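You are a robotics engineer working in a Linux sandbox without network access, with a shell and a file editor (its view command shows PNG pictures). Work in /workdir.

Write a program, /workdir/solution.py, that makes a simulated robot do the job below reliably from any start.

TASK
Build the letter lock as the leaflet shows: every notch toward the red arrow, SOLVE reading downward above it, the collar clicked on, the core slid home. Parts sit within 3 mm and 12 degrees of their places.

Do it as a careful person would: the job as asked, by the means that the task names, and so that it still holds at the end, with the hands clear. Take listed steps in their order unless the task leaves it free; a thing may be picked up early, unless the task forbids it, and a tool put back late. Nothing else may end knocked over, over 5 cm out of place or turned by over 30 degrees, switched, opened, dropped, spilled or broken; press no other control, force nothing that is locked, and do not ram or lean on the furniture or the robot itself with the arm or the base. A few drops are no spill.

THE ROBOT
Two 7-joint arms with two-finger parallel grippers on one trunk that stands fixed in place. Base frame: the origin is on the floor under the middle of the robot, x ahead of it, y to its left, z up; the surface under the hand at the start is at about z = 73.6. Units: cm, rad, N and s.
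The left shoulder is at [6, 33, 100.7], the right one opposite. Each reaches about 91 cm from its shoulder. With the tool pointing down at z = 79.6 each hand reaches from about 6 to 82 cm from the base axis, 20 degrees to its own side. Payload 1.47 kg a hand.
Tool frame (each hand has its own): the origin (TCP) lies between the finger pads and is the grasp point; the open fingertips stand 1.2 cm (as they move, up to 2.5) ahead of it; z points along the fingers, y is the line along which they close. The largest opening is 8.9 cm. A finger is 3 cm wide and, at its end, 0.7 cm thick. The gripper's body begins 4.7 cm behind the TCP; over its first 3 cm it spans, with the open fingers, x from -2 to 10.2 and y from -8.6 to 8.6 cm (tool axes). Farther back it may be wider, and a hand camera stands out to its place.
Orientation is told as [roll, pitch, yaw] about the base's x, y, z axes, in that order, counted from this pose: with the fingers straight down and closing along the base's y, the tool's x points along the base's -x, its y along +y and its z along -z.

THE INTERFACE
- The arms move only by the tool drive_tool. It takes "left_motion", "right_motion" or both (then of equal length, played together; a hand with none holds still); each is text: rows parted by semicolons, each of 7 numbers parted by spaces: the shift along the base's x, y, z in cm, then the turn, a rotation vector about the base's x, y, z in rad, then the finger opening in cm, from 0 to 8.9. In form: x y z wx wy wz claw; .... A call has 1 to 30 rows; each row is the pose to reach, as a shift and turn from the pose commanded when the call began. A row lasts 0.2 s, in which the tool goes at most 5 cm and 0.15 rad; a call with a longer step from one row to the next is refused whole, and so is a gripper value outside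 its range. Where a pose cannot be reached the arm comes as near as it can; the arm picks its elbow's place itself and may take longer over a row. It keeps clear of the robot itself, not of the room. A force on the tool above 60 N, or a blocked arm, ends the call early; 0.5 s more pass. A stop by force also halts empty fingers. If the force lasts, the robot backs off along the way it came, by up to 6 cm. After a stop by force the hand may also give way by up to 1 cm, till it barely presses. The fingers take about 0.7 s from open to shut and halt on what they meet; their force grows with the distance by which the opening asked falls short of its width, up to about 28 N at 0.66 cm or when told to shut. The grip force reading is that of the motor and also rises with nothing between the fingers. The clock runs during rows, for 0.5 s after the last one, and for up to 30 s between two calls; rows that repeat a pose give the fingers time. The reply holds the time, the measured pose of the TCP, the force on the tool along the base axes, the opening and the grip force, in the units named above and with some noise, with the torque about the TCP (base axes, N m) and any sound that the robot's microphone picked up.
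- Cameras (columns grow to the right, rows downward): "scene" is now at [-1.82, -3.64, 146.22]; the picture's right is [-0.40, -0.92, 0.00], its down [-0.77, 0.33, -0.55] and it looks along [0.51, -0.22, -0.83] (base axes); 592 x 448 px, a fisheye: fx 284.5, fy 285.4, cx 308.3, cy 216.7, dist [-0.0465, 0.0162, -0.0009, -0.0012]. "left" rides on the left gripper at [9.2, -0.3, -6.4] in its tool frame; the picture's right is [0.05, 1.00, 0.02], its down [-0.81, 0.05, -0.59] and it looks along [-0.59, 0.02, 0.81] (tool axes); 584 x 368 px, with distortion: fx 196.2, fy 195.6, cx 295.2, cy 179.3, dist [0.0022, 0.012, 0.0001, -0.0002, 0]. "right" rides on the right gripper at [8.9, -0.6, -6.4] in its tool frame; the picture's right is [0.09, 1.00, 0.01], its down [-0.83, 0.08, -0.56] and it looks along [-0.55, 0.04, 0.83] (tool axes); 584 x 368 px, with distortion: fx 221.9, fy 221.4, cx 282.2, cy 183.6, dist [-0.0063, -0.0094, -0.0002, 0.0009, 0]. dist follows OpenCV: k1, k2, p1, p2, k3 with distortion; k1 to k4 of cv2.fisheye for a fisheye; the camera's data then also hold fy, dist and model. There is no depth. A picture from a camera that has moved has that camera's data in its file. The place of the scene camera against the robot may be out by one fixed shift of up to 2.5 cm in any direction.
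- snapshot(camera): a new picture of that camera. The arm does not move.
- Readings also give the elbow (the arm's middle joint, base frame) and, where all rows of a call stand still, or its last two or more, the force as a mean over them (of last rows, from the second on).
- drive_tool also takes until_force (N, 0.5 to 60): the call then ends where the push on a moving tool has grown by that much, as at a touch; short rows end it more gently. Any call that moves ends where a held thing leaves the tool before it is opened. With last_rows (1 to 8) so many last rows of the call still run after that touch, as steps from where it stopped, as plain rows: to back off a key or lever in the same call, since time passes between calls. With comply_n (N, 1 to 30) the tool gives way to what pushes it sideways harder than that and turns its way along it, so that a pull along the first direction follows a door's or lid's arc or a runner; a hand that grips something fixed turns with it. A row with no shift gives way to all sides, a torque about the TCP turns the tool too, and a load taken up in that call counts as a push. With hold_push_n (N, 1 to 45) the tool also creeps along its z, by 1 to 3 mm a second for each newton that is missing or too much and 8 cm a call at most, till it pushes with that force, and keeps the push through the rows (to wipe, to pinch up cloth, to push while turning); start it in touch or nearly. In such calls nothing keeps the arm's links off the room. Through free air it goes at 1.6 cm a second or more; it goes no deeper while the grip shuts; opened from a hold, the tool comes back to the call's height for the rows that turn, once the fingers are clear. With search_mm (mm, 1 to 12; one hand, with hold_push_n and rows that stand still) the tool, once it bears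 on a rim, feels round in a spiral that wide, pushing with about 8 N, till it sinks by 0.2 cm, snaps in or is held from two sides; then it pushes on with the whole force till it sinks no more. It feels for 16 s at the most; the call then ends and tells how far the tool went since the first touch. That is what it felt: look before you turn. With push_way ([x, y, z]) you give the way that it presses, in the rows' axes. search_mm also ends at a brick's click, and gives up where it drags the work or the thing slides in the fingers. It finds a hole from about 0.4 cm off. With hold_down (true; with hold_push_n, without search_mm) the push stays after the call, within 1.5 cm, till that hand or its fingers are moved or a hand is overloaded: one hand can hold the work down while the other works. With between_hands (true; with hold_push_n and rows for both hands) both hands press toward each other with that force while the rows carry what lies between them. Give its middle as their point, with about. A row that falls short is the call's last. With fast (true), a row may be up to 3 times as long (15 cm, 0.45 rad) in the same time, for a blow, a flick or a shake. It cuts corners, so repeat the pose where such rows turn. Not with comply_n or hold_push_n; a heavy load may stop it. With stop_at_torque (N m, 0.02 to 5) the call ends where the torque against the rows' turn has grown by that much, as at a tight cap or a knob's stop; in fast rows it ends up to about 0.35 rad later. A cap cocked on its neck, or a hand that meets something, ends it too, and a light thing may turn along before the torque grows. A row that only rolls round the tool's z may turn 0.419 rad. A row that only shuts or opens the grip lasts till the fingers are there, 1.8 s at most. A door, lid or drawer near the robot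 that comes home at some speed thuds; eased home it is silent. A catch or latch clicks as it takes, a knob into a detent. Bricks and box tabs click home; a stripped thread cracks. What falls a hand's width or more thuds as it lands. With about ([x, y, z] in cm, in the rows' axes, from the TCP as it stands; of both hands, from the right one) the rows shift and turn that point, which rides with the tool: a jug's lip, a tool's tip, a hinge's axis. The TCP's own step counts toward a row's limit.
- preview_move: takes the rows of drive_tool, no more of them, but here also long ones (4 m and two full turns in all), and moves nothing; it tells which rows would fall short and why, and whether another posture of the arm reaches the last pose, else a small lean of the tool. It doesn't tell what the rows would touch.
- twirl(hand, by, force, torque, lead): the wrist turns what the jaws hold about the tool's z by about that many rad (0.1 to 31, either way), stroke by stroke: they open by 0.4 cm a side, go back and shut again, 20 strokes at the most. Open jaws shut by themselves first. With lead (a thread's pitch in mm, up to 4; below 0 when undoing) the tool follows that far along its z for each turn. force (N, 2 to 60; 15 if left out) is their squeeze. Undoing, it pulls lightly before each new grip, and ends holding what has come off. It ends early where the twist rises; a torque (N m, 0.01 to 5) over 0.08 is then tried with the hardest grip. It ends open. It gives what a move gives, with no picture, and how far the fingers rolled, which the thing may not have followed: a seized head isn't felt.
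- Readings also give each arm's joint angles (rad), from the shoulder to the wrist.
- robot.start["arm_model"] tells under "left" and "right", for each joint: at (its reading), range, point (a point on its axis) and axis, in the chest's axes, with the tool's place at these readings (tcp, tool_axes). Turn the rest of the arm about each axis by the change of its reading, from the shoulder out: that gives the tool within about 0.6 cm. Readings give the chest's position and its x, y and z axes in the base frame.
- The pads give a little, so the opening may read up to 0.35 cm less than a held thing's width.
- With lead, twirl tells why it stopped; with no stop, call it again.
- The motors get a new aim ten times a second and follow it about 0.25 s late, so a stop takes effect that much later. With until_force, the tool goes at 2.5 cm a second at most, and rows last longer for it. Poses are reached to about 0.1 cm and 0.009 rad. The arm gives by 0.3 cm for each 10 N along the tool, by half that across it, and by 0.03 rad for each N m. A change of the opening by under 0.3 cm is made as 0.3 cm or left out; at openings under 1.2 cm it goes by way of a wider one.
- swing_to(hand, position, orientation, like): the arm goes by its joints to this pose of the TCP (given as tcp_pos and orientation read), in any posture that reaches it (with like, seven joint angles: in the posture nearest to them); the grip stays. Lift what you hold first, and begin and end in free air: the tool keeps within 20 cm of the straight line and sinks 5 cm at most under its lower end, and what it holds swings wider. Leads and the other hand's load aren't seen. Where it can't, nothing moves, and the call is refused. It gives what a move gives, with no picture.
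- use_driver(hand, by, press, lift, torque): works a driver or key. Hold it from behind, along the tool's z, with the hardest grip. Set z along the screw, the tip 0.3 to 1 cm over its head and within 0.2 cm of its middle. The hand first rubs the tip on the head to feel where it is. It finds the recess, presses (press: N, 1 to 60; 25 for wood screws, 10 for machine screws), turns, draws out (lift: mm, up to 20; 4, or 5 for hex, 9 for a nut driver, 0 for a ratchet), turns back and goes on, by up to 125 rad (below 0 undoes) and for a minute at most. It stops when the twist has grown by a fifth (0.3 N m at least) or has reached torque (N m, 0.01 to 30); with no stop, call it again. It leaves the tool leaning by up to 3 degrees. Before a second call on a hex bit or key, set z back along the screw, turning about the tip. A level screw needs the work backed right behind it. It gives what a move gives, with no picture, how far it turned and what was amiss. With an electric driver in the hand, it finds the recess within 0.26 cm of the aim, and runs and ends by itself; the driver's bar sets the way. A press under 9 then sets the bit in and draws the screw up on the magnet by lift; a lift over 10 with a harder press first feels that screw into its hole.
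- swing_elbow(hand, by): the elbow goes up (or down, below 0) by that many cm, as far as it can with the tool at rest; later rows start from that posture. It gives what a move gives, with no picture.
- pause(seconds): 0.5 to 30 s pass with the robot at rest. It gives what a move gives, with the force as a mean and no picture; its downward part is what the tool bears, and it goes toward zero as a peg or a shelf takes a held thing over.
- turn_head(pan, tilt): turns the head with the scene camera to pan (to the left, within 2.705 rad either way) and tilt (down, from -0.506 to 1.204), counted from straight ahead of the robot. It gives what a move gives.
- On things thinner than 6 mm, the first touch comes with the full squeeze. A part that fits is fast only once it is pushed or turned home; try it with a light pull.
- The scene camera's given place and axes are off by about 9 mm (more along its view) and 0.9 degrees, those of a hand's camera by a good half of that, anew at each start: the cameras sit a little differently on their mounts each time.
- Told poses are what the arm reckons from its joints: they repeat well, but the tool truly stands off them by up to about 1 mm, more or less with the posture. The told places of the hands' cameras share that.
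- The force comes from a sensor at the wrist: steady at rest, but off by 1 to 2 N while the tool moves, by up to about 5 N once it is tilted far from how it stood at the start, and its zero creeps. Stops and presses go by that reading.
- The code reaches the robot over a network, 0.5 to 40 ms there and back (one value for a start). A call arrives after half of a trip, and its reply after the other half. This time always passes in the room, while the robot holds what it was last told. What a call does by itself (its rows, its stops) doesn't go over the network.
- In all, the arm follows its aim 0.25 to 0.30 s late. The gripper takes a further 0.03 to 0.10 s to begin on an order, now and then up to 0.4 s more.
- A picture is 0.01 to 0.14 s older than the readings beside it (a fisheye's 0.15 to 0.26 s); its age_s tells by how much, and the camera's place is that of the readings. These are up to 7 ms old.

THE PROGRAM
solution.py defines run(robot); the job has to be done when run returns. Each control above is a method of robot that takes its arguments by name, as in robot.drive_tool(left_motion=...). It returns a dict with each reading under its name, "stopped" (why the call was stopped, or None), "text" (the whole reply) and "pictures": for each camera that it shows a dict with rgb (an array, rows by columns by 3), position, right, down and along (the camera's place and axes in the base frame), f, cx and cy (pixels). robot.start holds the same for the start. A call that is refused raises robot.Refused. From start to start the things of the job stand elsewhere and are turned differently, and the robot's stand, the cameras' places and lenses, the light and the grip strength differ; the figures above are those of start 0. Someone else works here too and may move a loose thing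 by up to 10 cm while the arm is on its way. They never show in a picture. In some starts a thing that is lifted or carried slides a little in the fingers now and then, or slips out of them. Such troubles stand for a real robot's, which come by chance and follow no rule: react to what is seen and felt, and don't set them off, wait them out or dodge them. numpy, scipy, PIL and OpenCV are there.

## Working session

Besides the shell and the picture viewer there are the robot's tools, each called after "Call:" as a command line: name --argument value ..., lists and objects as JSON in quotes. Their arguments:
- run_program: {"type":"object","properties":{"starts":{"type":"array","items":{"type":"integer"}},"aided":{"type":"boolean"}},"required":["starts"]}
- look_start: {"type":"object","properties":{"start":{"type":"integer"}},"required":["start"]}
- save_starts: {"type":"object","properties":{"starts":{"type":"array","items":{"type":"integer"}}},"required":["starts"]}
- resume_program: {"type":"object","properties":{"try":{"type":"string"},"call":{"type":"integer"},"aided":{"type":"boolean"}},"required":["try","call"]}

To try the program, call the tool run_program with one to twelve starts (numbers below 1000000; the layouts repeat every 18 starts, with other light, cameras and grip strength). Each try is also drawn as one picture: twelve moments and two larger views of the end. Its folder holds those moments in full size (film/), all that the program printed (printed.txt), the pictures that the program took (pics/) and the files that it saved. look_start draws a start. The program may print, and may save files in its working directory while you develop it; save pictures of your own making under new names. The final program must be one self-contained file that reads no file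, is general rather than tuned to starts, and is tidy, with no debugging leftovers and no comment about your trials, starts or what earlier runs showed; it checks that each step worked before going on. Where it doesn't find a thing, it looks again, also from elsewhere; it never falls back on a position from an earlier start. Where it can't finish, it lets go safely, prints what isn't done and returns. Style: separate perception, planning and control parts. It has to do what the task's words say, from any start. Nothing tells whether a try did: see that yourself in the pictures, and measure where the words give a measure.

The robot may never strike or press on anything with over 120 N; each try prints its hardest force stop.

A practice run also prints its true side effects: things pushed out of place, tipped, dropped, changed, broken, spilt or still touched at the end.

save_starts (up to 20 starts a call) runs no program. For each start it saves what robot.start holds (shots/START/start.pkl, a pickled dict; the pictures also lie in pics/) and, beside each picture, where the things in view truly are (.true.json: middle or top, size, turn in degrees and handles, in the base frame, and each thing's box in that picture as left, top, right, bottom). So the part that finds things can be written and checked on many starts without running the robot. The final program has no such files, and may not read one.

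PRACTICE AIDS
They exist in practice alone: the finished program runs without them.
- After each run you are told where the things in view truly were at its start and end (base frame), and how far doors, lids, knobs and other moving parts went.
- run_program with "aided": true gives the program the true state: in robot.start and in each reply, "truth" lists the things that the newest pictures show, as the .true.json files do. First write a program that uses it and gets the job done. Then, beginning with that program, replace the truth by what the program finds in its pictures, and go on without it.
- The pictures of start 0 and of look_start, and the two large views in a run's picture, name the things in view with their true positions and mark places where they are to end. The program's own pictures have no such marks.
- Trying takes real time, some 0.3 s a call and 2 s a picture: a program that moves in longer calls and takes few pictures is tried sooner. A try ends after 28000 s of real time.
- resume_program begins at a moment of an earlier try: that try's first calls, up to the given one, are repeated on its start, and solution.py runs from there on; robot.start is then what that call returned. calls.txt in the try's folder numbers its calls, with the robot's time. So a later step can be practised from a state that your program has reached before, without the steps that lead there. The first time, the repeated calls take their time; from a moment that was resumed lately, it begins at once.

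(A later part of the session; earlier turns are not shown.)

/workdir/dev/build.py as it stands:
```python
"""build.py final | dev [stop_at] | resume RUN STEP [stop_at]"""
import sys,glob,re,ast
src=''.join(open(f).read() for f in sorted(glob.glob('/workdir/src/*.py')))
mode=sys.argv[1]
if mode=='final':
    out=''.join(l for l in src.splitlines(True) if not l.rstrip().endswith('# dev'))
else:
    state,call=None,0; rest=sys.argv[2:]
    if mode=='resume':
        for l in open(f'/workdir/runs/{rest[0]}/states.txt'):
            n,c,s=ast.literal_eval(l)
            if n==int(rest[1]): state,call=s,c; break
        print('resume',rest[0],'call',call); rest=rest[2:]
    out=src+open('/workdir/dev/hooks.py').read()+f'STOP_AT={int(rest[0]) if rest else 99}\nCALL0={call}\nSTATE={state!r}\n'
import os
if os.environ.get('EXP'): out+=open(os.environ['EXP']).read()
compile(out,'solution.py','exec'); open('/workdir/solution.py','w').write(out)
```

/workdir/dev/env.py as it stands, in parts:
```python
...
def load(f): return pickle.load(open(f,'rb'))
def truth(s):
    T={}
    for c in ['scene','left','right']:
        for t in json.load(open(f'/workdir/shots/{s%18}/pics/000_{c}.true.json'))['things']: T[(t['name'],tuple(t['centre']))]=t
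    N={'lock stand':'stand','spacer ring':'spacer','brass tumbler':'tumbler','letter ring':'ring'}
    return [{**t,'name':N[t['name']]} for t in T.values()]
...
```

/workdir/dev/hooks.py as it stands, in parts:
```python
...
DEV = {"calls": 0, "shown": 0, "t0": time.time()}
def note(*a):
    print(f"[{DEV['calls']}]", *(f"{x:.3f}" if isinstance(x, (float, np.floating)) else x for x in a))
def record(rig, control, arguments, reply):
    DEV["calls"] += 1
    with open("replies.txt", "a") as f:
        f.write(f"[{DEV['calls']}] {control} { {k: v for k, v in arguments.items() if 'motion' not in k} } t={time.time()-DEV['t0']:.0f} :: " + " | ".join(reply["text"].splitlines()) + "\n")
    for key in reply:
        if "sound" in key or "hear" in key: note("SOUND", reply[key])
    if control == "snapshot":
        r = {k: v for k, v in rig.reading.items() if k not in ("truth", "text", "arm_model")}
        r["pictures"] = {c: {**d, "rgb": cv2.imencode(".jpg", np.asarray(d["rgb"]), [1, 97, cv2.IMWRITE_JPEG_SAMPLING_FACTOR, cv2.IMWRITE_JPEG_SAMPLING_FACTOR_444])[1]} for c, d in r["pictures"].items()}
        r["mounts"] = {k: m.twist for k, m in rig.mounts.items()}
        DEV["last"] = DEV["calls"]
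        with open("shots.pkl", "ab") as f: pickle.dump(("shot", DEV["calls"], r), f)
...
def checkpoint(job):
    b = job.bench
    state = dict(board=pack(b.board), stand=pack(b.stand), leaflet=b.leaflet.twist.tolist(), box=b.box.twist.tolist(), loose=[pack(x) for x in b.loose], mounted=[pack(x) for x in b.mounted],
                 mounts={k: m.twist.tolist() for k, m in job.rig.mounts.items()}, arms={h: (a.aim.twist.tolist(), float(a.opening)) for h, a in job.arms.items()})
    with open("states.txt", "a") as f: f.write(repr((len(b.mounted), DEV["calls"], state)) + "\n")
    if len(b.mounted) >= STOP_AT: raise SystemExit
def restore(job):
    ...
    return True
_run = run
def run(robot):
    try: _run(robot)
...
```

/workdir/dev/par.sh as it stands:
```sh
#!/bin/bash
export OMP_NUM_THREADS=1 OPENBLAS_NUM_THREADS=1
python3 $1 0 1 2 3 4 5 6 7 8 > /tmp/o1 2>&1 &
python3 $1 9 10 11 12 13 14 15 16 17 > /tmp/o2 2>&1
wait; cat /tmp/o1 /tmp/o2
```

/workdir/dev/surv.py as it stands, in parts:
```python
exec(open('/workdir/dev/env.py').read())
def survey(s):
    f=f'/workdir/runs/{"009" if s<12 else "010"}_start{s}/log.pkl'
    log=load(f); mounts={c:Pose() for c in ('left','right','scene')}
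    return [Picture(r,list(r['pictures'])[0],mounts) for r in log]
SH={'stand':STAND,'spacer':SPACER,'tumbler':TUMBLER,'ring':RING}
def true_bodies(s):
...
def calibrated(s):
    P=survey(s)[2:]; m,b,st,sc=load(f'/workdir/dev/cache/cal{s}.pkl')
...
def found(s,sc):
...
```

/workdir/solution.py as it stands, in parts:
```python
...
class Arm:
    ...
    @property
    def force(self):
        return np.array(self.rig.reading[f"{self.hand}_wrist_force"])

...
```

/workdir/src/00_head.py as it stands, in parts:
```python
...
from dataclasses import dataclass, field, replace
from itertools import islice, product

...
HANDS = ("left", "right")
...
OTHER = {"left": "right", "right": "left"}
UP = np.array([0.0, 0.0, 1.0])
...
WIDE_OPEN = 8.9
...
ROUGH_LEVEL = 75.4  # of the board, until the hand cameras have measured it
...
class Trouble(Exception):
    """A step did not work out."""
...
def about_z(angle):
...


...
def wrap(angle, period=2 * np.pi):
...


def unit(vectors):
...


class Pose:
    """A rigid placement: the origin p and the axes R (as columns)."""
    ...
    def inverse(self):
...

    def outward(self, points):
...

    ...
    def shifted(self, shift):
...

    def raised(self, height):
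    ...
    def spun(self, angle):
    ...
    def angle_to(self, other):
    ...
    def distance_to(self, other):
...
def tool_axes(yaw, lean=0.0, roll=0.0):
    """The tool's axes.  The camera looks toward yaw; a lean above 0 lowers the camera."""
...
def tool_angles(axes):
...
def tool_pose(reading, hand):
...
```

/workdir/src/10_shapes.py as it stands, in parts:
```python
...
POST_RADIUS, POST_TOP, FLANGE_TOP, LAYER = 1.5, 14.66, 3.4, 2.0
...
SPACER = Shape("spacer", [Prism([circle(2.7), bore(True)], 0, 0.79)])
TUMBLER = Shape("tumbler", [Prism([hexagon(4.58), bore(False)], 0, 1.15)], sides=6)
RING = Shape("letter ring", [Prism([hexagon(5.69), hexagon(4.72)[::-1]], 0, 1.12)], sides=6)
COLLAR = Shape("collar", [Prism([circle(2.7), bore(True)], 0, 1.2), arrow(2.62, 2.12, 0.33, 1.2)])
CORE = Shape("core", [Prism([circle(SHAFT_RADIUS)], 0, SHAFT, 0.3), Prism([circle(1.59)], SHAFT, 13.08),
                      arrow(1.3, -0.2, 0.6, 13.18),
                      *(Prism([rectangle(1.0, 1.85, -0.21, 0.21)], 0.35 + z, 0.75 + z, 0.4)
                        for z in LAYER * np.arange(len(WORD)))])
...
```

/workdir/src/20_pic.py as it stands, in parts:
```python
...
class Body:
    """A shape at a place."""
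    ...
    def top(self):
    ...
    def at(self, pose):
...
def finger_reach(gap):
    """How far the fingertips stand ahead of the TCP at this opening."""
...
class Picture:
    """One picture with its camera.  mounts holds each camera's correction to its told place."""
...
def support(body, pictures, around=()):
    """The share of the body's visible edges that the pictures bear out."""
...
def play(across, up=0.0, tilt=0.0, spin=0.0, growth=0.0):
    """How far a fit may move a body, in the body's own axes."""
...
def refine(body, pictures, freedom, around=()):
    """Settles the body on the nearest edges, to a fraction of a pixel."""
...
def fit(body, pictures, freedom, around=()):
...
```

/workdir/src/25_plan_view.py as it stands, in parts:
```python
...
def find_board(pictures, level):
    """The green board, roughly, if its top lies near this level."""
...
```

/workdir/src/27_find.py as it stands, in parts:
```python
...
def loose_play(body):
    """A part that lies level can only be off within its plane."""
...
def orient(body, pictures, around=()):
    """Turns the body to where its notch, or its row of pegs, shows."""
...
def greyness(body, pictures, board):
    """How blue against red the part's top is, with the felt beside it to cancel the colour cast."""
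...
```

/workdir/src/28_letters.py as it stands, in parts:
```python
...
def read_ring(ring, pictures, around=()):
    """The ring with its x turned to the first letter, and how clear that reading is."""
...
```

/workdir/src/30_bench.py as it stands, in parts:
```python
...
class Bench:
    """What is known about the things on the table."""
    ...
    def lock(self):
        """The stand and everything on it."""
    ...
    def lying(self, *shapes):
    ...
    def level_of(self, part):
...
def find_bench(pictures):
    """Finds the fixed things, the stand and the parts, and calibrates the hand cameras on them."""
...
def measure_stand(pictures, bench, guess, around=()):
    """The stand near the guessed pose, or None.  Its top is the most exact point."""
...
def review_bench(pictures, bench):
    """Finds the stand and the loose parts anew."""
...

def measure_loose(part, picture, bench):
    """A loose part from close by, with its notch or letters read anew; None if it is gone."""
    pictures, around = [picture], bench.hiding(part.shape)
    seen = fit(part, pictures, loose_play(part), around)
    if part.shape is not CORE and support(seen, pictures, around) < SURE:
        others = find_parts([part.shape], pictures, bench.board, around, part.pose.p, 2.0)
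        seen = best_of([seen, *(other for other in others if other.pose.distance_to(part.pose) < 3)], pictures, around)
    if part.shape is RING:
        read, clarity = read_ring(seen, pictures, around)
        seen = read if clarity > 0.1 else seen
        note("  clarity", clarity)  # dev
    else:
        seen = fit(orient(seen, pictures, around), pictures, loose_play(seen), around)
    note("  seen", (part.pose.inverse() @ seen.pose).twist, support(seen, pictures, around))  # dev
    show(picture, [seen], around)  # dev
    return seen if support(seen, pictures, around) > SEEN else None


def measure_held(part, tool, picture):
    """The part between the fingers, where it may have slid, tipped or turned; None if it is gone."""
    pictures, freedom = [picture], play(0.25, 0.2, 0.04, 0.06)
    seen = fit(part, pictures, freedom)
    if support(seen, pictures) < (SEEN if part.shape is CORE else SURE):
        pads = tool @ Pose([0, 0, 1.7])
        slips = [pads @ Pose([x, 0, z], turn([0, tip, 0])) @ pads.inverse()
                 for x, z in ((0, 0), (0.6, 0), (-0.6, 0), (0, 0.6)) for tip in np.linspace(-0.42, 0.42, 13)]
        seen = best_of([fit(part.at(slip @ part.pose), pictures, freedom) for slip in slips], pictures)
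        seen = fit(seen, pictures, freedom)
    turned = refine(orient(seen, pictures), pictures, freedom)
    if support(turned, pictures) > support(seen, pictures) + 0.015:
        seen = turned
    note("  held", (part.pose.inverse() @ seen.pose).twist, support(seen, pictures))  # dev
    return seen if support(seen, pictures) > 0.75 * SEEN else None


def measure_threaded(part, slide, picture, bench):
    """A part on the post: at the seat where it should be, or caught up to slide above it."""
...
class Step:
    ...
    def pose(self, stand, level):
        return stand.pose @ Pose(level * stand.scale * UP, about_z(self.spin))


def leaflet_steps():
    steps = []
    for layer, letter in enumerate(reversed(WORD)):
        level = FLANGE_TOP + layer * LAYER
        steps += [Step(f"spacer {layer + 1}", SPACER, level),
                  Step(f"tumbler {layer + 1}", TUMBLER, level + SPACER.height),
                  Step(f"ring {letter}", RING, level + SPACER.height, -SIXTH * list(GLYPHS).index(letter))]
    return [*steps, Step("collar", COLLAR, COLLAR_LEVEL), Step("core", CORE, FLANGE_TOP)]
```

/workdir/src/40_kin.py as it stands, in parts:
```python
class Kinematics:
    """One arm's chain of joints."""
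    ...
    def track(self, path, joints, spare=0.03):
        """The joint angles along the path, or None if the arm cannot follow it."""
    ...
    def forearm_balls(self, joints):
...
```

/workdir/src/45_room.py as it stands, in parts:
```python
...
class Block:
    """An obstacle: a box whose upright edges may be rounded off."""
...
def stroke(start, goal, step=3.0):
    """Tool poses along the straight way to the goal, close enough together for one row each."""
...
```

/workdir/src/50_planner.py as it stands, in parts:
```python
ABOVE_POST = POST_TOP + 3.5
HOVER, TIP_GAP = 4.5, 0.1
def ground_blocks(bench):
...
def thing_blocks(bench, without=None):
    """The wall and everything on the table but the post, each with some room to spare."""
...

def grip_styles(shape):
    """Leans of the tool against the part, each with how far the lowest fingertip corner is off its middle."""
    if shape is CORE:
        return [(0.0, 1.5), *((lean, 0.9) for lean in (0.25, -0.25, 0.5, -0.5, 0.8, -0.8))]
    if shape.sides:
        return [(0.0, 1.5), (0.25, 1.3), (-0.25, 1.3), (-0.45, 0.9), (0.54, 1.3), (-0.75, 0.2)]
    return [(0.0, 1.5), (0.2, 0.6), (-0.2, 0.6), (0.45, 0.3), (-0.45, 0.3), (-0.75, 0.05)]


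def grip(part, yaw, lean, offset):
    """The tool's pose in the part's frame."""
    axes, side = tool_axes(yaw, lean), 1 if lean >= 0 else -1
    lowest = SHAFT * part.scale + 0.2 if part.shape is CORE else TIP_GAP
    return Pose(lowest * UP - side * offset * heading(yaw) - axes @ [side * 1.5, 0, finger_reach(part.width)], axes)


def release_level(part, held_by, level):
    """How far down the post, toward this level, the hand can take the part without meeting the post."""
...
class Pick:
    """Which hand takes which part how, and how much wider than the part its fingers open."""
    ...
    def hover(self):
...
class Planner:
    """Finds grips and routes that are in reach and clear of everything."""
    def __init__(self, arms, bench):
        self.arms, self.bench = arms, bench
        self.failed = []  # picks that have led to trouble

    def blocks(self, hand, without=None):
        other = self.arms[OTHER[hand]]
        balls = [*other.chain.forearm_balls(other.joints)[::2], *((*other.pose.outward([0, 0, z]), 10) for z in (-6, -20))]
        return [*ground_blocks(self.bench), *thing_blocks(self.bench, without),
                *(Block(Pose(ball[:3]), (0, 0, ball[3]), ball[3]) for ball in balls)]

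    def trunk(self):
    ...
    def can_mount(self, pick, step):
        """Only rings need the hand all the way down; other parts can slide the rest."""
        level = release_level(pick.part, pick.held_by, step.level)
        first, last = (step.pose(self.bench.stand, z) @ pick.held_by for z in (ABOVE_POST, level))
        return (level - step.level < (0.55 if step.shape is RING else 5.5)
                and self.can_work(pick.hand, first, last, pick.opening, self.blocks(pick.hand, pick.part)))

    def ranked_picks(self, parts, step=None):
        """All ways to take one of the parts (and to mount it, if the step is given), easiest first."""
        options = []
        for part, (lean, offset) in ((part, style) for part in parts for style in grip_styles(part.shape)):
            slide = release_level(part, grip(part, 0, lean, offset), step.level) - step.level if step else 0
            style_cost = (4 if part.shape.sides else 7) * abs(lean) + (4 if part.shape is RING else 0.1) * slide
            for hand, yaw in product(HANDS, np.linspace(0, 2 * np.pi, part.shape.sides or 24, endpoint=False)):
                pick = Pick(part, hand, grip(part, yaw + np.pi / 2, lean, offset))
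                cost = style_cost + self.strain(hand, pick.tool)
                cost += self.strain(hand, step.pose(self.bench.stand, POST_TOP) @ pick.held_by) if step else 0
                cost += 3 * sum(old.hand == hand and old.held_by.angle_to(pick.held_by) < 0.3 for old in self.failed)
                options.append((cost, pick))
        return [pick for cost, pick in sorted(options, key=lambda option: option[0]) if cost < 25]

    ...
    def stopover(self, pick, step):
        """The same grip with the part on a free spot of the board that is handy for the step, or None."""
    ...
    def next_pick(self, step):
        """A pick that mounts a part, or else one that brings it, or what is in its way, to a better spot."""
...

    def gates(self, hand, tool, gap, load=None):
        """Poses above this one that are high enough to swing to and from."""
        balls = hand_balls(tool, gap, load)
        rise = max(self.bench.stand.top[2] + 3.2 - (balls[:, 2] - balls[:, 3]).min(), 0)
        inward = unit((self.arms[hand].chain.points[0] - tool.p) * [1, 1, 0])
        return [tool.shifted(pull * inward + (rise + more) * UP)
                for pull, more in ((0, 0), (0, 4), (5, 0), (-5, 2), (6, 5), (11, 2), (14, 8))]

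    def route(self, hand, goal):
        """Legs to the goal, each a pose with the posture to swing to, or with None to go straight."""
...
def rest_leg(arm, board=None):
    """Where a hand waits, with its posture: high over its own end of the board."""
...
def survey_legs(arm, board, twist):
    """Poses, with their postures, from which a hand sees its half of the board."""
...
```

```bash
cd /workdir && cat > src/60_control.py <<'E'
# ======================================================================================
# Control
# ======================================================================================

class Rig:
    """The robot, its latest readings, its cameras and what its microphone has heard."""

    def __init__(self, robot):
        self.robot, self.reading, self.sounds = robot, dict(robot.start), ""
        self.mounts = {camera: Pose() for camera in (*HANDS, "scene")}
        self.arms = {hand: Arm(self, hand) for hand in HANDS}

    def call(self, control, **arguments):
        try:
            reply = getattr(self.robot, control)(**arguments)
        except self.robot.Refused as refusal:
            raise Trouble(f"{control} was refused: {refusal}") from None
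        self.reading.update(reply)
        self.sounds += str(reply.get("heard", ""))
        record(self, control, arguments, reply)  # dev
        return reply

    def look(self, camera):
        self.call("pause", seconds=0.5)
        self.call("snapshot", camera=camera)
        return Picture(self.reading, camera, self.mounts)


class Arm:
    """One arm.  aim is the pose last commanded; load is the part it holds, in the tool's frame."""

    def __init__(self, rig, hand):
        self.rig, self.hand = rig, hand
        self.chain = Kinematics(rig.reading, hand)
        self.aim, self.opening, self.load = self.pose, WIDE_OPEN, None

    @property
    def pose(self):
        return tool_pose(self.rig.reading, self.hand)

    @property
    def joints(self):
        return np.array(self.rig.reading[f"{self.hand}_joint angles"])

    @property
    def gap(self):
        return self.rig.reading[f"{self.hand}_finger_gap"]

    @property
    def held(self):
        """The load where it now is."""
        return self.load.at(self.pose @ self.load.pose)

    def holding_at(self, pose):
        """The tool's pose that brings the load to this one."""
        return pose @ self.load.pose.inverse()

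    def drive(self, path, **options):
        """Plays the poses as rows; tells why they were stopped, if they were."""
        for first in range(0, len(path), 20):
            start, poses = self.aim, path[first:first + 20]
            rows = [[*(pose.p - start.p), *Rotation.from_matrix(pose.R @ start.R.T).as_rotvec(), self.opening]
                    for pose in poses]
            motion = "; ".join(" ".join(f"{value:.4f}" for value in row) for row in rows)
            stopped = self.rig.call("drive_tool", **{f"{self.hand}_motion": motion}, **options)["stopped"]
            self.aim = poses[-1]
            if stopped:
                way = unit(self.aim.p - start.p)
                self.aim = self.aim.shifted(way * (way @ (self.pose.p - self.aim.p)))
                if "measured" in stopped or not self.near(self.aim, 0.3, 0.02):
                    self.aim = self.pose
                break
        self.check_grip()
        return stopped

    def near(self, goal, distance, angle):
        return self.pose.distance_to(goal) < distance and self.pose.angle_to(goal) < angle

    def check_grip(self):
        if self.load and abs(self.gap - self.load.width) > 0.3:
            name, self.load = self.load.shape.name, None
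            raise Trouble(f"the {name} is not between the fingers")

    def move(self, goal, step=3.0, limit=None):
        """Goes straight to the goal through free air; limit is the force that ends the move."""
        stopped = self.drive(stroke(self.aim, goal, step), **({"until_force": limit} if limit else {}))
        if not self.near(goal, 0.6, 0.05):
            self.aim = self.pose
            raise Trouble(f"the {self.hand} hand did not arrive ({stopped or 'out of reach'})")

    def swing(self, goal, joints):
        yaw, lean, roll = tool_angles(goal.R).tolist()
        stopped = self.rig.call("swing_to", hand=self.hand, position=goal.p.tolist(),
                                orientation=[roll, -lean, yaw], like=joints.tolist())["stopped"]
        self.aim = goal if not stopped and self.near(goal, 0.6, 0.05) else self.pose
        self.check_grip()
        if self.aim is not goal:
            raise Trouble(f"the {self.hand} hand did not arrive ({stopped or 'out of reach'})")

    def travel(self, route):
        for goal, joints in route:
            if joints is not None:
                self.swing(goal, joints)
            elif self.aim.distance_to(goal) + self.aim.angle_to(goal) > 0.01:
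                self.move(goal)

    def press_down(self, depth, force, step):
        """Goes down until the force is met; tells whether it was."""
        return depth > 0 and bool(self.drive(stroke(self.aim, self.aim.raised(-depth), step), until_force=force))

    def set_opening(self, opening):
        self.opening, self.load = float(np.clip(opening, 0, WIDE_OPEN)), None
        self.drive([self.aim] * 2)

    def grasp(self, part):
        self.set_opening(part.width - 0.7)
        note("  gap", self.gap - part.width, "force", self.force, "grip", self.rig.reading[f"{self.hand}_gripper_force"])  # dev
        self.load = part.at(self.pose.inverse() @ part.pose)
        self.drive([self.aim])


E
cat > src/70_job.py <<'E'
# ======================================================================================
# The job
# ======================================================================================

TOUCH = 4.0
TRIES = 8
NUDGES = 0.09 * np.array([(0, 0), (0, 0), (1, 0), (-1, 0), (0, 1), (0, -1), (2, 0), (-2, 0)])


class Job:
    """Works through the leaflet.  After any trouble it looks over the table again and goes on."""

    def __init__(self, robot):
        self.rig, self.steps = Rig(robot), leaflet_steps()
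        self.arms = self.rig.arms
        self.bench = self.planner = None
        self.twists = cycle((0.0, 0.3, -0.3))

    @property
    def to_do(self):
        return self.steps[len(self.bench.mounted) if self.bench else 0:]

    def go(self, arm, goal):
        self.park(self.arms[OTHER[arm.hand]])
        arm.travel(self.planner.route(arm.hand, goal))

    def park(self, arm):
        rest = rest_leg(arm, self.bench.board)[0]
        if arm.aim.distance_to(rest) > 4:
            arm.travel(self.planner.route(arm.hand, rest))

    def spot_board(self):
        """The board, roughly, as the head's camera shows it."""
        for arm in self.arms.values():
            arm.swing(*rest_leg(arm))
        for pan in (0.0, -0.6, 0.6, 0.0):
            board = find_board([self.rig.look("scene")], ROUGH_LEVEL)
            if board:
                return board
            self.rig.call("turn_head", pan=pan, tilt=1.0)
        raise Trouble("the board is not to be seen")

    def survey(self):
        """Looks over the whole table with both hands, each time from other places."""
        board, twist, pictures = self.bench.board if self.bench else self.spot_board(), next(self.twists), []
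        for arm in self.arms.values() if self.bench else ():
            self.park(arm)
        for arm in self.arms.values():
            for leg in survey_legs(arm, board, twist):
                arm.swing(*leg)
                pictures.append(self.rig.look(arm.hand))
        if self.bench:
            review_bench(pictures, self.bench)
        else:
            self.bench = find_bench(pictures)
            self.planner = Planner(self.arms, self.bench)
        note("survey", len(self.bench.loose), "of", len(self.to_do), self.bench.stand.pose.p, self.bench.scale)  # dev

    def missing(self, shape):
        in_hand = [arm.load for arm in self.arms.values() if arm.load]
        return sum(step.shape is shape for step in self.to_do) > sum(part.shape is shape for part in self.bench.loose + in_hand)

    def take_stock(self):
        """Finds out where everything is, and frees the hands."""
        for _ in range(2):
            self.survey()
            step = self.to_do[0]
            for arm in self.arms.values():
                if arm.load:
                    self.lay_down(arm, step)
            if self.missing(step.shape):
                self.look_on_post(step)
            if not any(self.missing(step.shape) for step in self.to_do):
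                return

    def look_on_post(self, step):
        """A part that has left the fingers may have landed on the post."""
        pick = self.planner.post_view(step)
        arm = self.arms[pick.hand]
        self.go(arm, pick.tool)
        self.book(self.see_seat(arm, step, POST_TOP), step)

    def fetch(self, step):
        """Takes a part for the step, after a close look at it."""
        for _ in range(5):
            pick = self.planner.next_pick(step)
            arm, part, planned = self.arms[pick.hand], pick.part, pick.part.pose
            note(step.name, pick.hand, part.shape.name, part.pose.p, "tilt", part.pose.tilt, "grip", tool_angles(pick.held_by.R)[:2], pick.spread)  # dev
            arm.set_opening(pick.opening)
            self.go(arm, pick.hover)
            seen = measure_loose(part, self.rig.look(arm.hand), self.bench)
            if not seen:
                self.planner.tried.append(pick)
                raise Trouble(f"the {part.shape.name} is no longer where it was")
            part.pose = seen.pose
            if part.pose.angle_to(planned) < 0.15 and part.pose.distance_to(planned) < 0.5:
                break
        else:
            raise Trouble(f"the {step.shape.name} looks different each time")
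        self.planner.tried.append(pick)
        arm.move(pick.tool.shifted(0.5 * (pick.hover.p - pick.tool.p)))
        arm.move(pick.tool, step=0.4, limit=TOUCH)
        arm.grasp(part)
        self.bench.loose.remove(part)
        arm.move(pick.tool.raised(2.0), step=0.5, limit=3 * TOUCH)
        return arm

    def lay_down(self, arm, step=None):
        """Sets the load on a free spot of the board."""
        stop = self.planner.stopover(Pick(arm.held, arm.hand, arm.load.pose.inverse()), step)
        if not stop:
            raise Trouble(f"there is no place to lay the {arm.load.shape.name} down")
        note(" lay down", stop.part.pose.p)  # dev
        self.go(arm, stop.tool.raised(HOVER))
        self.see_load(arm, self.rig.look(arm.hand))
        arm.move(arm.holding_at(stop.part.pose.raised(0.6)), step=0.5, limit=TOUCH)
        arm.press_down(1.0, TOUCH, 0.12)
        arm.set_opening(stop.opening)
        self.bench.loose.append(stop.part)
        arm.move(arm.aim.shifted(stop.hover.p - stop.tool.p), step=1.0)

    def see_load(self, arm, picture):
        seen = measure_held(arm.held, arm.pose, picture)
        if seen:
            arm.load = seen.at(arm.pose.inverse() @ seen.pose)
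        return seen

    def see_stand(self, picture, hiding):
        stand = measure_stand([picture], self.bench, self.bench.stand, [hiding])
        if not stand:
            raise Trouble("the stand is no longer where it was")
        self.bench.stand = stand

    def sight(self, arm, step):
        """Measures the load and what it goes onto in one picture; gives the pose of its seat."""
        bench, picture = self.bench, self.rig.look(arm.hand)
        if not self.see_load(arm, picture):
            raise Trouble(f"the {step.shape.name} does not show between the fingers")
        self.see_stand(picture, arm.held)
        seat = step.pose(bench.stand, step.level)
        if step.shape is RING:
            tumbler = fit(bench.lock[-1], [picture], play(0.1, 0.1, 0.002, 0.02), [bench.stand, arm.held])
            note("  tumbler", (bench.lock[-1].pose.inverse() @ tumbler.pose).twist, support(tumbler, [picture], [bench.stand, arm.held]))  # dev
            seat = Pose(tumbler.pose.p, about_z(tumbler.pose.yaw + step.spin))
        show(picture, [arm.held, *bench.lock[:-1], tumbler if step.shape is RING else bench.lock[-1]])  # dev
        return seat

    def bring_over_post(self, arm, step):
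        """Tells whether the load could be brought there in a grip that is fit for mounting it."""
        for _ in range(3):
            if not self.planner.can_mount(Pick(arm.held, arm.hand, arm.load.pose.inverse()), step):
                break
            self.go(arm, arm.holding_at(step.pose(self.bench.stand, ABOVE_POST)))
            self.sight(arm, step)
            if arm.near(arm.holding_at(step.pose(self.bench.stand, ABOVE_POST)), 0.6, 0.1):
                return True
        return False

    def feed(self, arm, step):
        """Lowers the load as far as the hand can take it, feeling round wherever it catches."""
        scale = self.bench.scale
        mouth = (TUMBLER.height if step.shape is RING else POST_TOP - step.level) * scale
        arm.move(arm.holding_at(step.pose(self.bench.stand, step.level).raised(mouth + 0.9)), step=0.5, limit=TOUCH)
        for along, across in NUDGES:
            seat = self.sight(arm, step)
            slide = (release_level(arm.load, arm.load.pose.inverse(), step.level) - step.level) * scale

            def height():
                return arm.held.pose.p[2] - seat.p[2]

            if height() > mouth:
                start = seat.shifted(about_z(tool_angles(arm.aim.R)[0]) @ [along, across, mouth + 0.3])
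            else:
                start = seat.raised(height()).spun(0.4 * (along + across))
            arm.move(arm.holding_at(start), step=0.5)
            for stop, pace in ((max(mouth - 0.6, slide), 0.12), (slide + 0.6, 0.5), (slide or -0.3, 0.15)):
                if arm.press_down(height() - stop, TOUCH, pace):
                    break
            note(" fed" if height() < slide + 0.4 else " CAUGHT", (seat.inverse() @ arm.held.pose).twist, "mouth", mouth, "slide", slide, arm.force)  # dev
            if height() < slide + 0.4:
                return
            arm.move(arm.aim.raised(0.8), step=0.4)
        raise Trouble(f"the {step.shape.name} does not go down to its seat")

    def click_collar(self, arm):
        """Presses the collar home with both fingertips beside the post."""
        stand, axes = self.bench.stand, tool_axes(tool_angles(arm.aim.R)[0])
        arm.set_opening(2 * POST_RADIUS * stand.scale + 0.45)
        above = Pose(stand.top + (finger_reach(arm.gap) + 0.9) * UP, axes)
        for force in (18, 34, 52):
            if "snap" not in self.rig.sounds:
                arm.move(above, step=0.5)
                arm.press_down(3.0, force, 0.15)
                note(" pressed", force, arm.pose.p - above.p, arm.force)  # dev
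        arm.move(above.raised(1.0), step=0.5)
        arm.set_opening(WIDE_OPEN - 2)

    def see_seat(self, arm, step, highest):
        """The step's part as it sits on the post, no higher than that level, or None."""
        bench, picture = self.bench, self.rig.look(arm.hand)
        self.see_stand(picture, step.part(bench.stand))
        return measure_threaded(step.part(bench.stand), highest - step.level, picture, bench)

    def book(self, part, step):
        """Counts the part as mounted if it sits right, or else as loose, to be taken off again."""
        if part and step.is_met_by(part, self.bench.stand):
            self.bench.mounted.append(part.at(self.bench.stand.pose.inverse() @ part.pose))
        elif part:
            note(" NOT SEATED")  # dev
            self.bench.loose.append(part)

    def mount(self, arm, step):
        self.rig.sounds = ""
        self.feed(arm, step)
        stand, part = self.bench.stand, arm.held
        askew = wrap(step.pose(stand, step.level).yaw - part.pose.yaw)
        if step.shape is RING and abs(askew) > 0.02:
            arm.move(arm.holding_at((arm.aim @ arm.load.pose).spun(askew).raised(0.1)))
        arm.set_opening(part.width + 1.0)
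        arm.move(arm.aim.raised(max(stand.top[2] + 1.5 - part.pose.p[2], 0) if step.shape is not CORE else 3.5), step=2.0)
        if step.shape is COLLAR:
            self.click_collar(arm)
        self.book(self.see_seat(arm, step, self.bench.level_of(part)) or step.part(stand), step)

    def carry_out(self, step):
        """Tells whether the step could be done."""
        sure = self.bench is not None
        for _ in range(TRIES):
            try:
                if not sure:
                    self.take_stock()
                    sure = True
                    checkpoint(self)  # dev
                else:
                    arm = self.fetch(step)
                    if arm.load.shape is step.shape and self.bring_over_post(arm, step):
                        self.mount(arm, step)
                    else:
                        self.lay_down(arm, step)
            except Trouble as trouble:
                note("TROUBLE")  # dev
                print(f"{step.name}: {trouble}")
                sure = False
            if step not in self.to_do:
                self.planner.tried.clear()
                checkpoint(self)  # dev
                return True
        return False

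    def clear_hands(self):
        for arm in self.arms.values() if self.bench else ():
            try:
                if arm.load:
                    self.lay_down(arm)
                self.park(arm)
            except Trouble as trouble:
                print(f"clearing the {arm.hand} hand: {trouble}")


def run(robot):
    job = Job(robot)
    restore(job)  # dev
    for step in job.to_do:
        if not job.carry_out(step):
            break
    job.clear_hands()
    print("Not done: " + ", ".join(step.name for step in job.to_do) if job.to_do else "The lock is built.")
E
python3 - <<'E'
p='/workdir/src/00_head.py'; s=open(p).read()
s=s.replace("import islice, product","import cycle, islice, product")
open(p,'w').write(s)
p='/workdir/src/30_bench.py'; s=open(p).read()
s=s.replace('''        return stand.pose @ Pose(level * stand.scale * UP, about_z(self.spin))
''','''        return stand.pose @ Pose(level * stand.scale * UP, about_z(self.spin))

    def part(self, stand):
        return Body(self.shape, self.pose(stand, self.level), stand.scale)

    def is_met_by(self, part, stand):
        """A ring has to face the arrow closely, since it holds its tumbler's notch in line."""
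        off = self.pose(stand, self.level).inverse() @ part.pose
        return off.p[2] < 0.3 and off.tilt < 0.08 and abs(off.yaw) < (0.07 if self.shape is RING else 0.2)
''')
s=s.replace('''def measure_loose(''','''def check_turn(part, pictures, freedom, around=()):
    """The part turned anew if its notch or letters clearly say so."""
    if part.shape is RING:
        read, clarity = read_ring(part, pictures, around)
        note("  clarity", clarity, read.pose.angle_to(part.pose))  # dev
        return read if clarity > 0.15 else part
    turned = fit(orient(part, pictures, around), pictures, freedom, around)
    return turned if support(turned, pictures, around) > support(part, pictures, around) + 0.01 else part


def measure_loose(''')
a=s.index("    if part.shape is RING:\n        read, clarity = read_ring(seen"); b=s.index('    note("  seen"')
s=s[:a]+"    seen = check_turn(seen, pictures, loose_play(seen), around)\n"+s[b:]
a=s.index("    turned = refine(orient(seen"); b=s.index('    note("  held"')
s=s[:a]+"    seen = check_turn(seen, pictures, freedom)\n"+s[b:]
open(p,'w').write(s)
p='/workdir/src/50_planner.py'; s=open(p).read()
s=s.replace('''        other = self.arms[OTHER[hand]]
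        balls = [*other.chain.forearm_balls(other.joints)[::2], *((*other.pose.outward([0, 0, z]), 10) for z in (-6, -20))]
        return [*ground_blocks(self.bench), *thing_blocks(self.bench, without),
                *(Block(Pose(ball[:3]), (0, 0, ball[3]), ball[3]) for ball in balls)]
''','''        return [*ground_blocks(self.bench), *thing_blocks(self.bench, without), *self.resting[OTHER[hand]]]
''')
s=s.replace('''        self.failed = []  # picks that have led to trouble
''','''        self.resting = {hand: resting_blocks(arm, bench.board) for hand, arm in arms.items()}
        self.tried = []  # picks that have not got the present step done
''').replace("in self.failed","in self.tried")
s=s.replace('''def grip_styles(''','''def resting_blocks(arm, board):
    """An arm that waits while the other one works."""
    tool, joints = rest_leg(arm, board)
    balls = [*arm.chain.forearm_balls(joints)[::2], *((*tool.outward([0, 0, z]), 10) for z in (-6, -20))]
    return [Block(Pose(ball[:3]), (0, 0, ball[3]), ball[3]) for ball in balls]


def grip_styles(''')
s=s.replace('''    def gates(self''','''    def post_view(self, step):
        """A pick of nothing above the post, from which the hand's camera looks down on it."""
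        part = Body(SPACER, step.pose(self.bench.stand, ABOVE_POST + step.shape.height), self.bench.scale)
        return self.ranked_picks([part])[0]

    def gates(self''')
open(p,'w').write(s)
p='/workdir/dev/hooks.py'; s=open(p).read()
s=s.replace('''    if control == "snapshot":''','''    for t in reply.get("truth") or []:
        key = (t["name"], tuple(np.round(t["centre"], 1)))
        old = DEV.setdefault("truth", [])
        if not any(k[0] == key[0] and np.linalg.norm(np.subtract(k[1], key[1])) < 0.35 for k in old):
            old.append(key)
            if DEV["calls"] > 48 and min(np.linalg.norm(a.pose.p[:2] - key[1][:2]) for a in rig.arms.values() if a.load or 1) > (4 if any(a.load for a in rig.arms.values()) else 0): note("TRUTH", key[0], np.array(key[1]), t.get("yaw"), t.get("tilt"))
    if control == "snapshot":''')
open(p,'w').write(s)
E
cat > dev/plan_test.py <<'E'
exec(open('/workdir/dev/surv.py').read())
class FA:
    def __init__(s,start,h,b):
        s.hand=h; s.load=None; s.chain=Kinematics(start,h); s.aim,s.joints=rest_leg(s,b); s.pose=s.aim; s.gap=7
    def go(s,route):
        for g,q in route:
            s.joints=q if q is not None else s.chain.track(stroke(s.aim,g),s.joints)[-1]; s.pose=s.aim=g
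def setup(s):
    P,b,st=calibrated(s); F,L,B=found(s,b.scale); T=truth(s)
    for i,x in enumerate(F):
        if x.shape is RING:
            t=min(T,key=lambda t:np.linalg.norm(t['centre']-x.pose.p)); F[i]=x.at(x.pose.spun(np.radians(t['yaw']-90)-x.pose.yaw))
    D=sorted([x for x in F if x.shape in(SPACER,COLLAR)],key=lambda x:greyness(x,P,b))
    for x in D: x.shape=COLLAR if x is D[-1] else SPACER
    bench=Bench(b,st,L,B,F); start=load(f'/workdir/shots/{s}/start.pkl'); arms={h:FA(start,h,b) for h in HANDS}
    return bench,arms,Planner(arms,bench)
def simulate(bench,arms,pl):
    out=[]; st=bench.stand
    def go(a,goal):
        o=arms[OTHER[a.hand]]; r=rest_leg(o,bench.board)[0]
        if o.aim.distance_to(r)>4: o.go(pl.route(o.hand,r))
        a.go(pl.route(a.hand,goal))
    for step in leaflet_steps():
        for k in range(4):
            try:
                pk=pl.next_pick(step); a=arms[pk.hand]; o='%s%d'%(pk.hand[0],round(10*tool_angles(pk.held_by.R)[1]))+{1.3:'',1.0:"'",.6:'"'}[pk.spread]; a.gap=pk.opening
                go(a,pk.hover); a.go([(pk.tool,None),(pk.tool.raised(2),None)]); bench.loose.remove(pk.part); a.load=pk.part.at(pk.held_by.inverse()); a.gap=pk.part.width
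                if pk.part.shape is step.shape and pl.can_mount(pk,step):
                    go(a,step.pose(st,ABOVE_POST)@pk.held_by); a.load=None; out.append(o); break
                sp=pl.stopover(pk,step); go(a,sp.tool.raised(HOVER)); a.load=None; bench.loose.append(sp.part); out.append(o+'(%s->%s)'%(pk.part.shape.name,sp.part.pose.p[:2].round()))
            except Trouble as e:
                out.append('!!%s %s %s'%(step.name,e,[x.pose.p.round() for x in bench.lying(step.shape)]))
                for a in arms.values(): a.load=None
                if 'reached' in str(e): bench.loose.remove(bench.lying(step.shape)[0])
                break
        bench.mounted.append(step.part(st).at(st.pose.inverse()@step.pose(st,step.level)))
    return out
if sys.argv[0].endswith('plan_test.py'):
  for s in map(int,sys.argv[1:]):
    t0=time.time(); print(s,*simulate(*setup(s)),'%.0fs'%(time.time()-t0))
E
cat >> dev/env.py <<'E'
def note(*a): pass
def show(*a): pass
E
dev/par.sh dev/plan_test.py
```

```text
0 r0 r0 r5 r0 r0 r5 r0 r0 r0 r0 l0 r0 l0 l-2 r0 r0 r0 9s
1 l0 l0 r5 l0 l0 r5 l0 l0 l0 l0 l0 r0 l0 l2 r0 r0 l0 10s
2 l0 l0 r5 r0 l0 r5 r0 l0 r0 l0 l0 r0 l2 l0 r0 r2 r0 10s
3 r0 l0 r5 r0 r0 r5 l0 l0 r0 l0 l0 r0 r2 l2 l0 l0 r0 10s
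4 l0 l0 r5 l0 l0 r5 l0 l0 r0 l0 l0 r0 r2 l0 r0 l0 l0 10s
5 r0 r0 r5 r0 r0 r5 r0 r0 r0 r0 r0 r0 r0 l-2 r-2 r0 r0 9s
6 l0 l0 r5 l0 l0 r5 l0 l0 r0 l0 r0 r0 l2 l0 r0 r0 l0 10s
7 r0 r0 r5 r0 r0 r5 r0 r0 r0 r0 r0 r0 l-2 r0 r0 r0 r0 8s
8 r0 r0 r5 r0 l-3 r5 r-2 r-4 r-3 r-2 r-5 r-2 l-2 l-5(tumbler->[46.  3.]) r0 r-2 r0 r0 12s
9 l0 l0 r5 l0 l0 r5 r0 l0 r0 l0 l0 r0 l-5 l0 r0 r2 r0 10s
10 l0 l0 r5 l0 l0 r5 l0 l0 r0 l0 l0 r0 l0 l0 r0 r-2 l0 10s
11 l0 l0 r5 l0 l0 l5 l0 l0 r0 r0 l0 r0 r0 l2 r0 l0 l0 10s
12 r0 r0 r5 r0 r0 r5 r0 r0 r0 l0 l0 r0 l0 r0 r0 r0 r0 9s
13 l0 l0 l5 l0 l0 l5 l0 l0 r0 l0 l0 r-2 r0 l0 l0 l0 l0 9s
14 l0 l0 r5 l0 l0 r5 r0 r0 r0 l0 l0 r0 l-8 l-3 r0 l0 r0 10s
15 r0 r0 r5 l0 l0 r5 r0 l0 r0 l0 l0 r0 r0 l0 r0 r0 !!core no core can be reached [array([64.,  9., 76.])] 11s
16 l0 l0 r5 r0 l0 r5 r0 l0 r0 l0 l0 r0 l-2 l-5 r0 l0 r0 10s
17 r0 l-3 r5 r0 l-3 r5 r0 l0 r0 r0 l-3 r0 l0 l0 r-2 r0 r0 10s
```

```bash
cd /workdir && python3 - <<'E'
p='/workdir/src/50_planner.py'; s=open(p).read()
a=s.index("    if shape is CORE:\n        return [(0.0, 1.5)"); b=s.index("def grip(part")
s=s[:a]+'''    if shape.sides:
        return [(0.0, 1.5), (0.25, 1.3), (-0.25, 1.3), (-0.45, 0.9), (0.54, 1.3), (-0.75, 0.2)]
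    leans, rim = ((0.25, 0.5, 0.8, 1.1, 1.3), 1.0) if shape is CORE else ((0.2, 0.45, 0.75), 0.7)
    return [(0.0, 1.5), *((side * lean, rim * np.tan(np.pi / 4 - lean)) for lean in leans for side in (1, -1))]


'''+s[b:]
s=s.replace('''        """Only rings need the hand all the way down; other parts can slide the rest."""
''','''        """The camera has to see the post.  Rings need the hand all the way down; other parts can slide."""
''').replace('''        return (level - step.level < (0.55 if step.shape is RING else 5.5)
''','''        return (-0.9 < tool_angles(first.R)[1] < 0.7 and level - step.level < (0.55 if step.shape is RING else 5.5)
''')
open(p,'w').write(s)
E
python3 dev/plan_test.py 15 14 8
```

```text
15 r0 r0 r5 l0 l0 r5 r0 l0 r0 l0 l0 r0 r0 l0 r0 r0 l-13(core->[40.  5.]) r0 11s
14 l0 l0 r5 l0 l0 r5 r0 r0 r0 l0 l0 r0 l-8 l-3 r0 l0 r0 10s
8 r0 r0 r5 r0 l-3 r5 r0 r-4 r-3 l-2 r-5 r-2 l-2 l-5(tumbler->[46.  3.]) r0 r-2 r0 r0 12s
```

```bash
cd /workdir && git init -q 2>/dev/null; printf 'runs\nshots\nstart0\npics\ndev/cache\n' > .gitignore; git add -A >/dev/null 2>&1; git commit -qm "job with checks" 2>&1 | tail -1; python3 - <<'E'
p='/workdir/src/60_control.py'; s=open(p).read()
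print('force' in s and 'def force' in s)
p='/workdir/dev/hooks.py'; s=open(p).read()
s=s.replace("_run = run\n","Arm.force = property(lambda self: np.array(self.rig.reading[f'{self.hand}_wrist_force']))\n_run = run\n")
s=s.replace('''    print(f"[{DEV['calls']}]", *(f"{x:.3f}" if isinstance(x, (float, np.floating)) else x for x in a))''','''    with open("log.txt", "a") as f: print(f"[{DEV['calls']}]", *(f"{x:.3f}" if isinstance(x, (float, np.floating)) else x for x in a), file=f)''')
open(p,'w').write(s)
p='/workdir/src/70_job.py'; s=open(p).read()
s=s.replace('note("TROUBLE")','note("TROUBLE", step.name, trouble)')
open(p,'w').write(s)
E
python3 dev/build.py dev
```

```text
bash: line 155: git: command not found
False
```

Call:
run_program --starts '[1,8,14,15]' --aided true

```text
start 1: the program ran to its end; ended at 953 s after 721 calls; force stops 0; side effects: none; picture: runs/015_start1/film.png
truly, at the start (base frame, cm): lock stand middle [47.5, 6.6, 82.7], turned -94.0 degrees; spacer ring middle [61.9, 33.4, 76.0], turned -132.0 degrees; brass tumbler middle [35.7, 48.4, 74.8], turned 28.0 degrees; letter ring middle [33.4, -12.0, 76.1], turned -15.0 degrees; spacer ring middle [35.1, -1.4, 76.0], turned 143.0 degrees; brass tumbler middle [45.3, 23.6, 76.2], turned -156.0 degrees; letter ring middle [42.5, -30.5, 76.1], turned -84.0 degrees; spacer ring middle [33.0, 7.3, 76.0], turned -62.0 degrees; brass tumbler middle [32.3, 23.3, 76.2], turned -27.0 degrees; letter ring middle [49.0, -10.4, 76.1], turned 79.0 degrees; spacer ring middle [63.0, 5.5, 76.0], turned 18.0 degrees; brass tumbler middle [56.0, 43.9, 76.2], turned 20.0 degrees; letter ring middle [50.6, -24.9, 76.1], turned -11.0 degrees; spacer ring middle [36.6, 18.8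, 76.0], turned -38.0 degrees; brass tumbler middle [44.8, 44.0, 76.2], turned -14.0 degrees; letter ring middle [58.0, -15.0, 76.1], turned -2.0 degrees
truly, at the end (base frame, cm): lock stand middle [47.0, 6.7, 82.7], turned -92.0 degrees; spacer ring middle [47.0, 6.7, 85.0], turned -92.0 degrees; letter ring middle [47.1, 6.8, 80.2], turned -152.0 degrees; spacer ring middle [47.1, 6.7, 83.1], turned -92.0 degrees; letter ring middle [46.9, 6.8, 82.1], turned -32.0 degrees; spacer ring middle [47.0, 6.8, 79.2], turned -92.0 degrees; letter ring middle [47.0, 6.8, 84.0], turned 148.0 degrees; spacer ring middle [47.0, 6.8, 86.9], turned -92.0 degrees; letter ring middle [47.0, 6.8, 86.0], turned 88.0 degrees; spacer ring middle [47.0, 6.8, 81.2], turned -92.0 degrees; letter ring middle [47.0, 6.8, 87.9], turned 27.0 degrees; toothed core middle [46.9, 6.7, 85.2], turned -94.0 degrees; lock collar middle [47.0, 6.7, 89.2], turned -92.0 degrees
core: the core does not show between the fingers
The lock is built.
real time 1405 s, cpu 66 s

start 8: the program ran to its end; ended at 966 s after 702 calls; force stops 0; side effects: none; picture: runs/015_start8/film.png
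truly, at the start (base frame, cm): lock stand middle [63.0, -9.5, 81.9], turned 56.0 degrees; spacer ring middle [52.6, 12.9, 75.0], turned -172.0 degrees; brass tumbler middle [72.0, 19.5, 74.9], turned -93.0 degrees; letter ring middle [80.1, -34.5, 75.2], turned -80.0 degrees; spacer ring middle [47.0, 24.9, 75.0], turned 65.0 degrees; brass tumbler middle [39.9, 12.2, 75.2], turned -4.0 degrees; letter ring middle [71.9, -45.7, 75.2], turned -14.0 degrees; spacer ring middle [64.4, 3.8, 75.0], turned 47.0 degrees; brass tumbler middle [73.3, 0.4, 75.2], turned 75.0 degrees; letter ring middle [58.2, -25.9, 75.2], turned 115.0 degrees; spacer ring middle [56.6, 21.9, 75.0], turned -45.0 degrees; brass tumbler middle [55.4, 28.8, 75.2], turned 4.0 degrees; letter ring middle [67.5, -36.1, 75.2], turned -6.0 degrees; spacer ring middle [52.4, -20.0, 75.0], turned -100.0 degrees; brass tumbler middle [41.1, 28.0, 74.7], turned 105.0 degrees; letter ring middle [79.8, -22.4, 75.2], turned -148.0 degrees
truly, at the end (base frame, cm): lock stand middle [63.0, -9.5, 81.9], turned 56.0 degrees; spacer ring middle [63.0, -9.5, 80.4], turned 56.0 degrees; letter ring middle [62.9, -9.4, 83.3], turned -64.0 degrees; spacer ring middle [63.0, -9.4, 84.3], turned 56.0 degrees; letter ring middle [63.0, -9.4, 87.3], turned -5.0 degrees; spacer ring middle [63.0, -9.5, 82.3], turned 56.0 degrees; letter ring middle [62.9, -9.6, 81.4], turned 116.0 degrees; spacer ring middle [62.9, -9.5, 86.3], turned 56.0 degrees; letter ring middle [63.0, -9.5, 79.4], turned -4.0 degrees; spacer ring middle [62.9, -9.5, 78.4], turned 53.0 degrees; letter ring middle [63.0, -9.5, 85.3], turned -125.0 degrees; toothed core middle [63.0, -9.5, 84.5], turned 58.0 degrees; lock collar middle [63.0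, -9.5, 88.6], turned 56.0 degrees
ring E: swing_to was refused: it found no way there; nothing moved
ring E: the letter ring is not between the fingers
core: the core looks different each time
The lock is built.
real time 1119 s, cpu 74 s

start 14: the program ran to its end; ended at 900 s after 619 calls; force stops 0; side effects: none; picture: runs/015_start14/film.png
truly, at the start (base frame, cm): lock stand middle [43.3, -3.3, 83.5], turned -84.0 degrees; spacer ring middle [56.4, 12.8, 76.6], turned 17.0 degrees; brass tumbler middle [46.5, 25.9, 76.8], turned 80.0 degrees; letter ring middle [37.4, -21.4, 76.8], turned 171.0 degrees; spacer ring middle [32.9, -44.0, 76.6], turned 30.0 degrees; brass tumbler middle [51.7, 22.9, 76.8], turned -5.0 degrees; letter ring middle [37.2, -30.4, 76.8], turned -150.0 degrees; spacer ring middle [43.7, 15.6, 76.6], turned 103.0 degrees; brass tumbler middle [44.9, 7.4, 76.8], turned 163.0 degrees; letter ring middle [53.4, -22.3, 76.8], turned 95.0 degrees; spacer ring middle [66.8, 28.4, 76.6], turned -159.0 degrees; brass tumbler middle [60.6, 36.3, 76.1], turned 65.0 degrees; letter ring middle [62.1, -29.2, 76.8], turned 164.0 degrees; spacer ring middle [76.5, 15.0, 76.4], turned -103.0 degrees; brass tumbler middle [72.9, 8.7, 76.8], turned -60.0 degrees; letter ring middle [50.6, -43.8, 76.8], turned 158.0 degrees
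truly, at the end (base frame, cm): lock stand middle [43.3, -3.3, 83.5], turned -85.0 degrees; spacer ring middle [43.3, -3.3, 83.9], turned -84.0 degrees; letter ring middle [43.3, -3.3, 80.9], turned -145.0 degrees; spacer ring middle [43.3, -3.3, 81.9], turned -85.0 degrees; letter ring middle [43.3, -3.3, 82.9], turned -23.0 degrees; spacer ring middle [43.3, -3.3, 80.0], turned -83.0 degrees; letter ring middle [43.4, -3.3, 84.9], turned 156.0 degrees; spacer ring middle [43.3, -3.3, 85.9], turned -84.0 degrees; letter ring middle [43.3, -3.3, 88.8], turned 36.0 degrees; spacer ring middle [43.2, -3.3, 87.8], turned -84.0 degrees; brass tumbler middle [43.2, -3.3, 88.8], turned -85.0 degrees; letter ring middle [43.3, -3.3, 86.8], turned 96.0 degrees; toothed core middle [43.1, -3.3, 86.1], turned -85.0 degrees; lock collar middle [43.3, -3.3, 90.1], turned -86.0 degrees
spacer 1: the spacer is not between the fingers
tumbler 3: the right hand did not arrive (stopped in row 6 (right hand): the force on the tool changed by as much as was asked; the commanded pose now lies on the row's line, as far along as the tool got)
The lock is built.
real time 1009 s, cpu 65 s

start 15: the program ran to its end; ended at 897 s after 634 calls; force stops 0; side effects: none; picture: runs/015_start15/film.png
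truly, at the start (base frame, cm): lock stand middle [45.4, -9.3, 83.0], turned -54.0 degrees; spacer ring middle [60.0, -5.5, 76.4], turned 63.0 degrees; brass tumbler middle [30.8, 10.7, 76.6], turned 17.0 degrees; letter ring middle [45.0, -25.7, 76.6], turned 64.0 degrees; spacer ring middle [36.3, 22.7, 76.4], turned -144.0 degrees; brass tumbler middle [43.9, 16.3, 76.6], turned -29.0 degrees; letter ring middle [49.7, -38.5, 76.6], turned 55.0 degrees; spacer ring middle [67.2, -11.2, 76.4], turned -74.0 degrees; brass tumbler middle [54.6, 15.6, 76.6], turned -93.0 degrees; letter ring middle [69.8, -28.1, 76.6], turned 120.0 degrees; spacer ring middle [64.3, 20.4, 75.1], turned 12.0 degrees; brass tumbler middle [55.6, 26.4, 76.6], turned -13.0 degrees; letter ring middle [64.1, -33.6, 76.6], turned 74.0 degrees; spacer ring middle [49.3, 8.1, 76.4], turned -30.0 degrees; brass tumbler middle [45.4, 26.5, 76.6], turned -163.0 degrees; letter ring middle [62.2, -24.7, 76.6], turned -89.0 degrees
truly, at the end (base frame, cm): lock stand middle [45.4, -9.3, 83.0], turned -54.0 degrees; spacer ring middle [45.3, -9.3, 83.4], turned -54.0 degrees; letter ring middle [45.4, -9.2, 84.4], turned -175.0 degrees; spacer ring middle [45.3, -9.3, 81.5], turned -54.0 degrees; letter ring middle [45.4, -9.2, 80.6], turned -113.0 degrees; spacer ring middle [45.3, -9.3, 87.2], turned -54.0 degrees; letter ring middle [45.4, -9.2, 82.5], turned 7.0 degrees; spacer ring middle [45.3, -9.3, 85.3], turned -53.0 degrees; letter ring middle [45.3, -9.3, 88.1], turned 66.0 degrees; spacer ring middle [45.4, -9.3, 79.6], turned -54.0 degrees; letter ring middle [45.4, -9.3, 86.2], turned 126.0 degrees; toothed core middle [45.3, -9.4, 85.5], turned -54.0 degrees; lock collar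 middle [45.4, -9.3, 89.4], turned -53.0 degrees; orange t-shirt middle [59.4, 48.2, 79.6], its own corners (two of the hem, then the upper outer ends) [[54.2, 44.4, 75.3], [58.6, 49.3, 75.3], [69.4, 49.8, 75.2], [63.4, 43.3, 75.2]], the middle of its top edge [63.2, 47.8, 80.8], 15% lying open; t-shirt box middle [60.1, 49.0, 77.8], turned -166.0 degrees
tumbler 2: the tumbler is no longer where it was
core: the left hand did not arrive (out of reach)
The lock is built.
real time 1073 s, cpu 66 s
```

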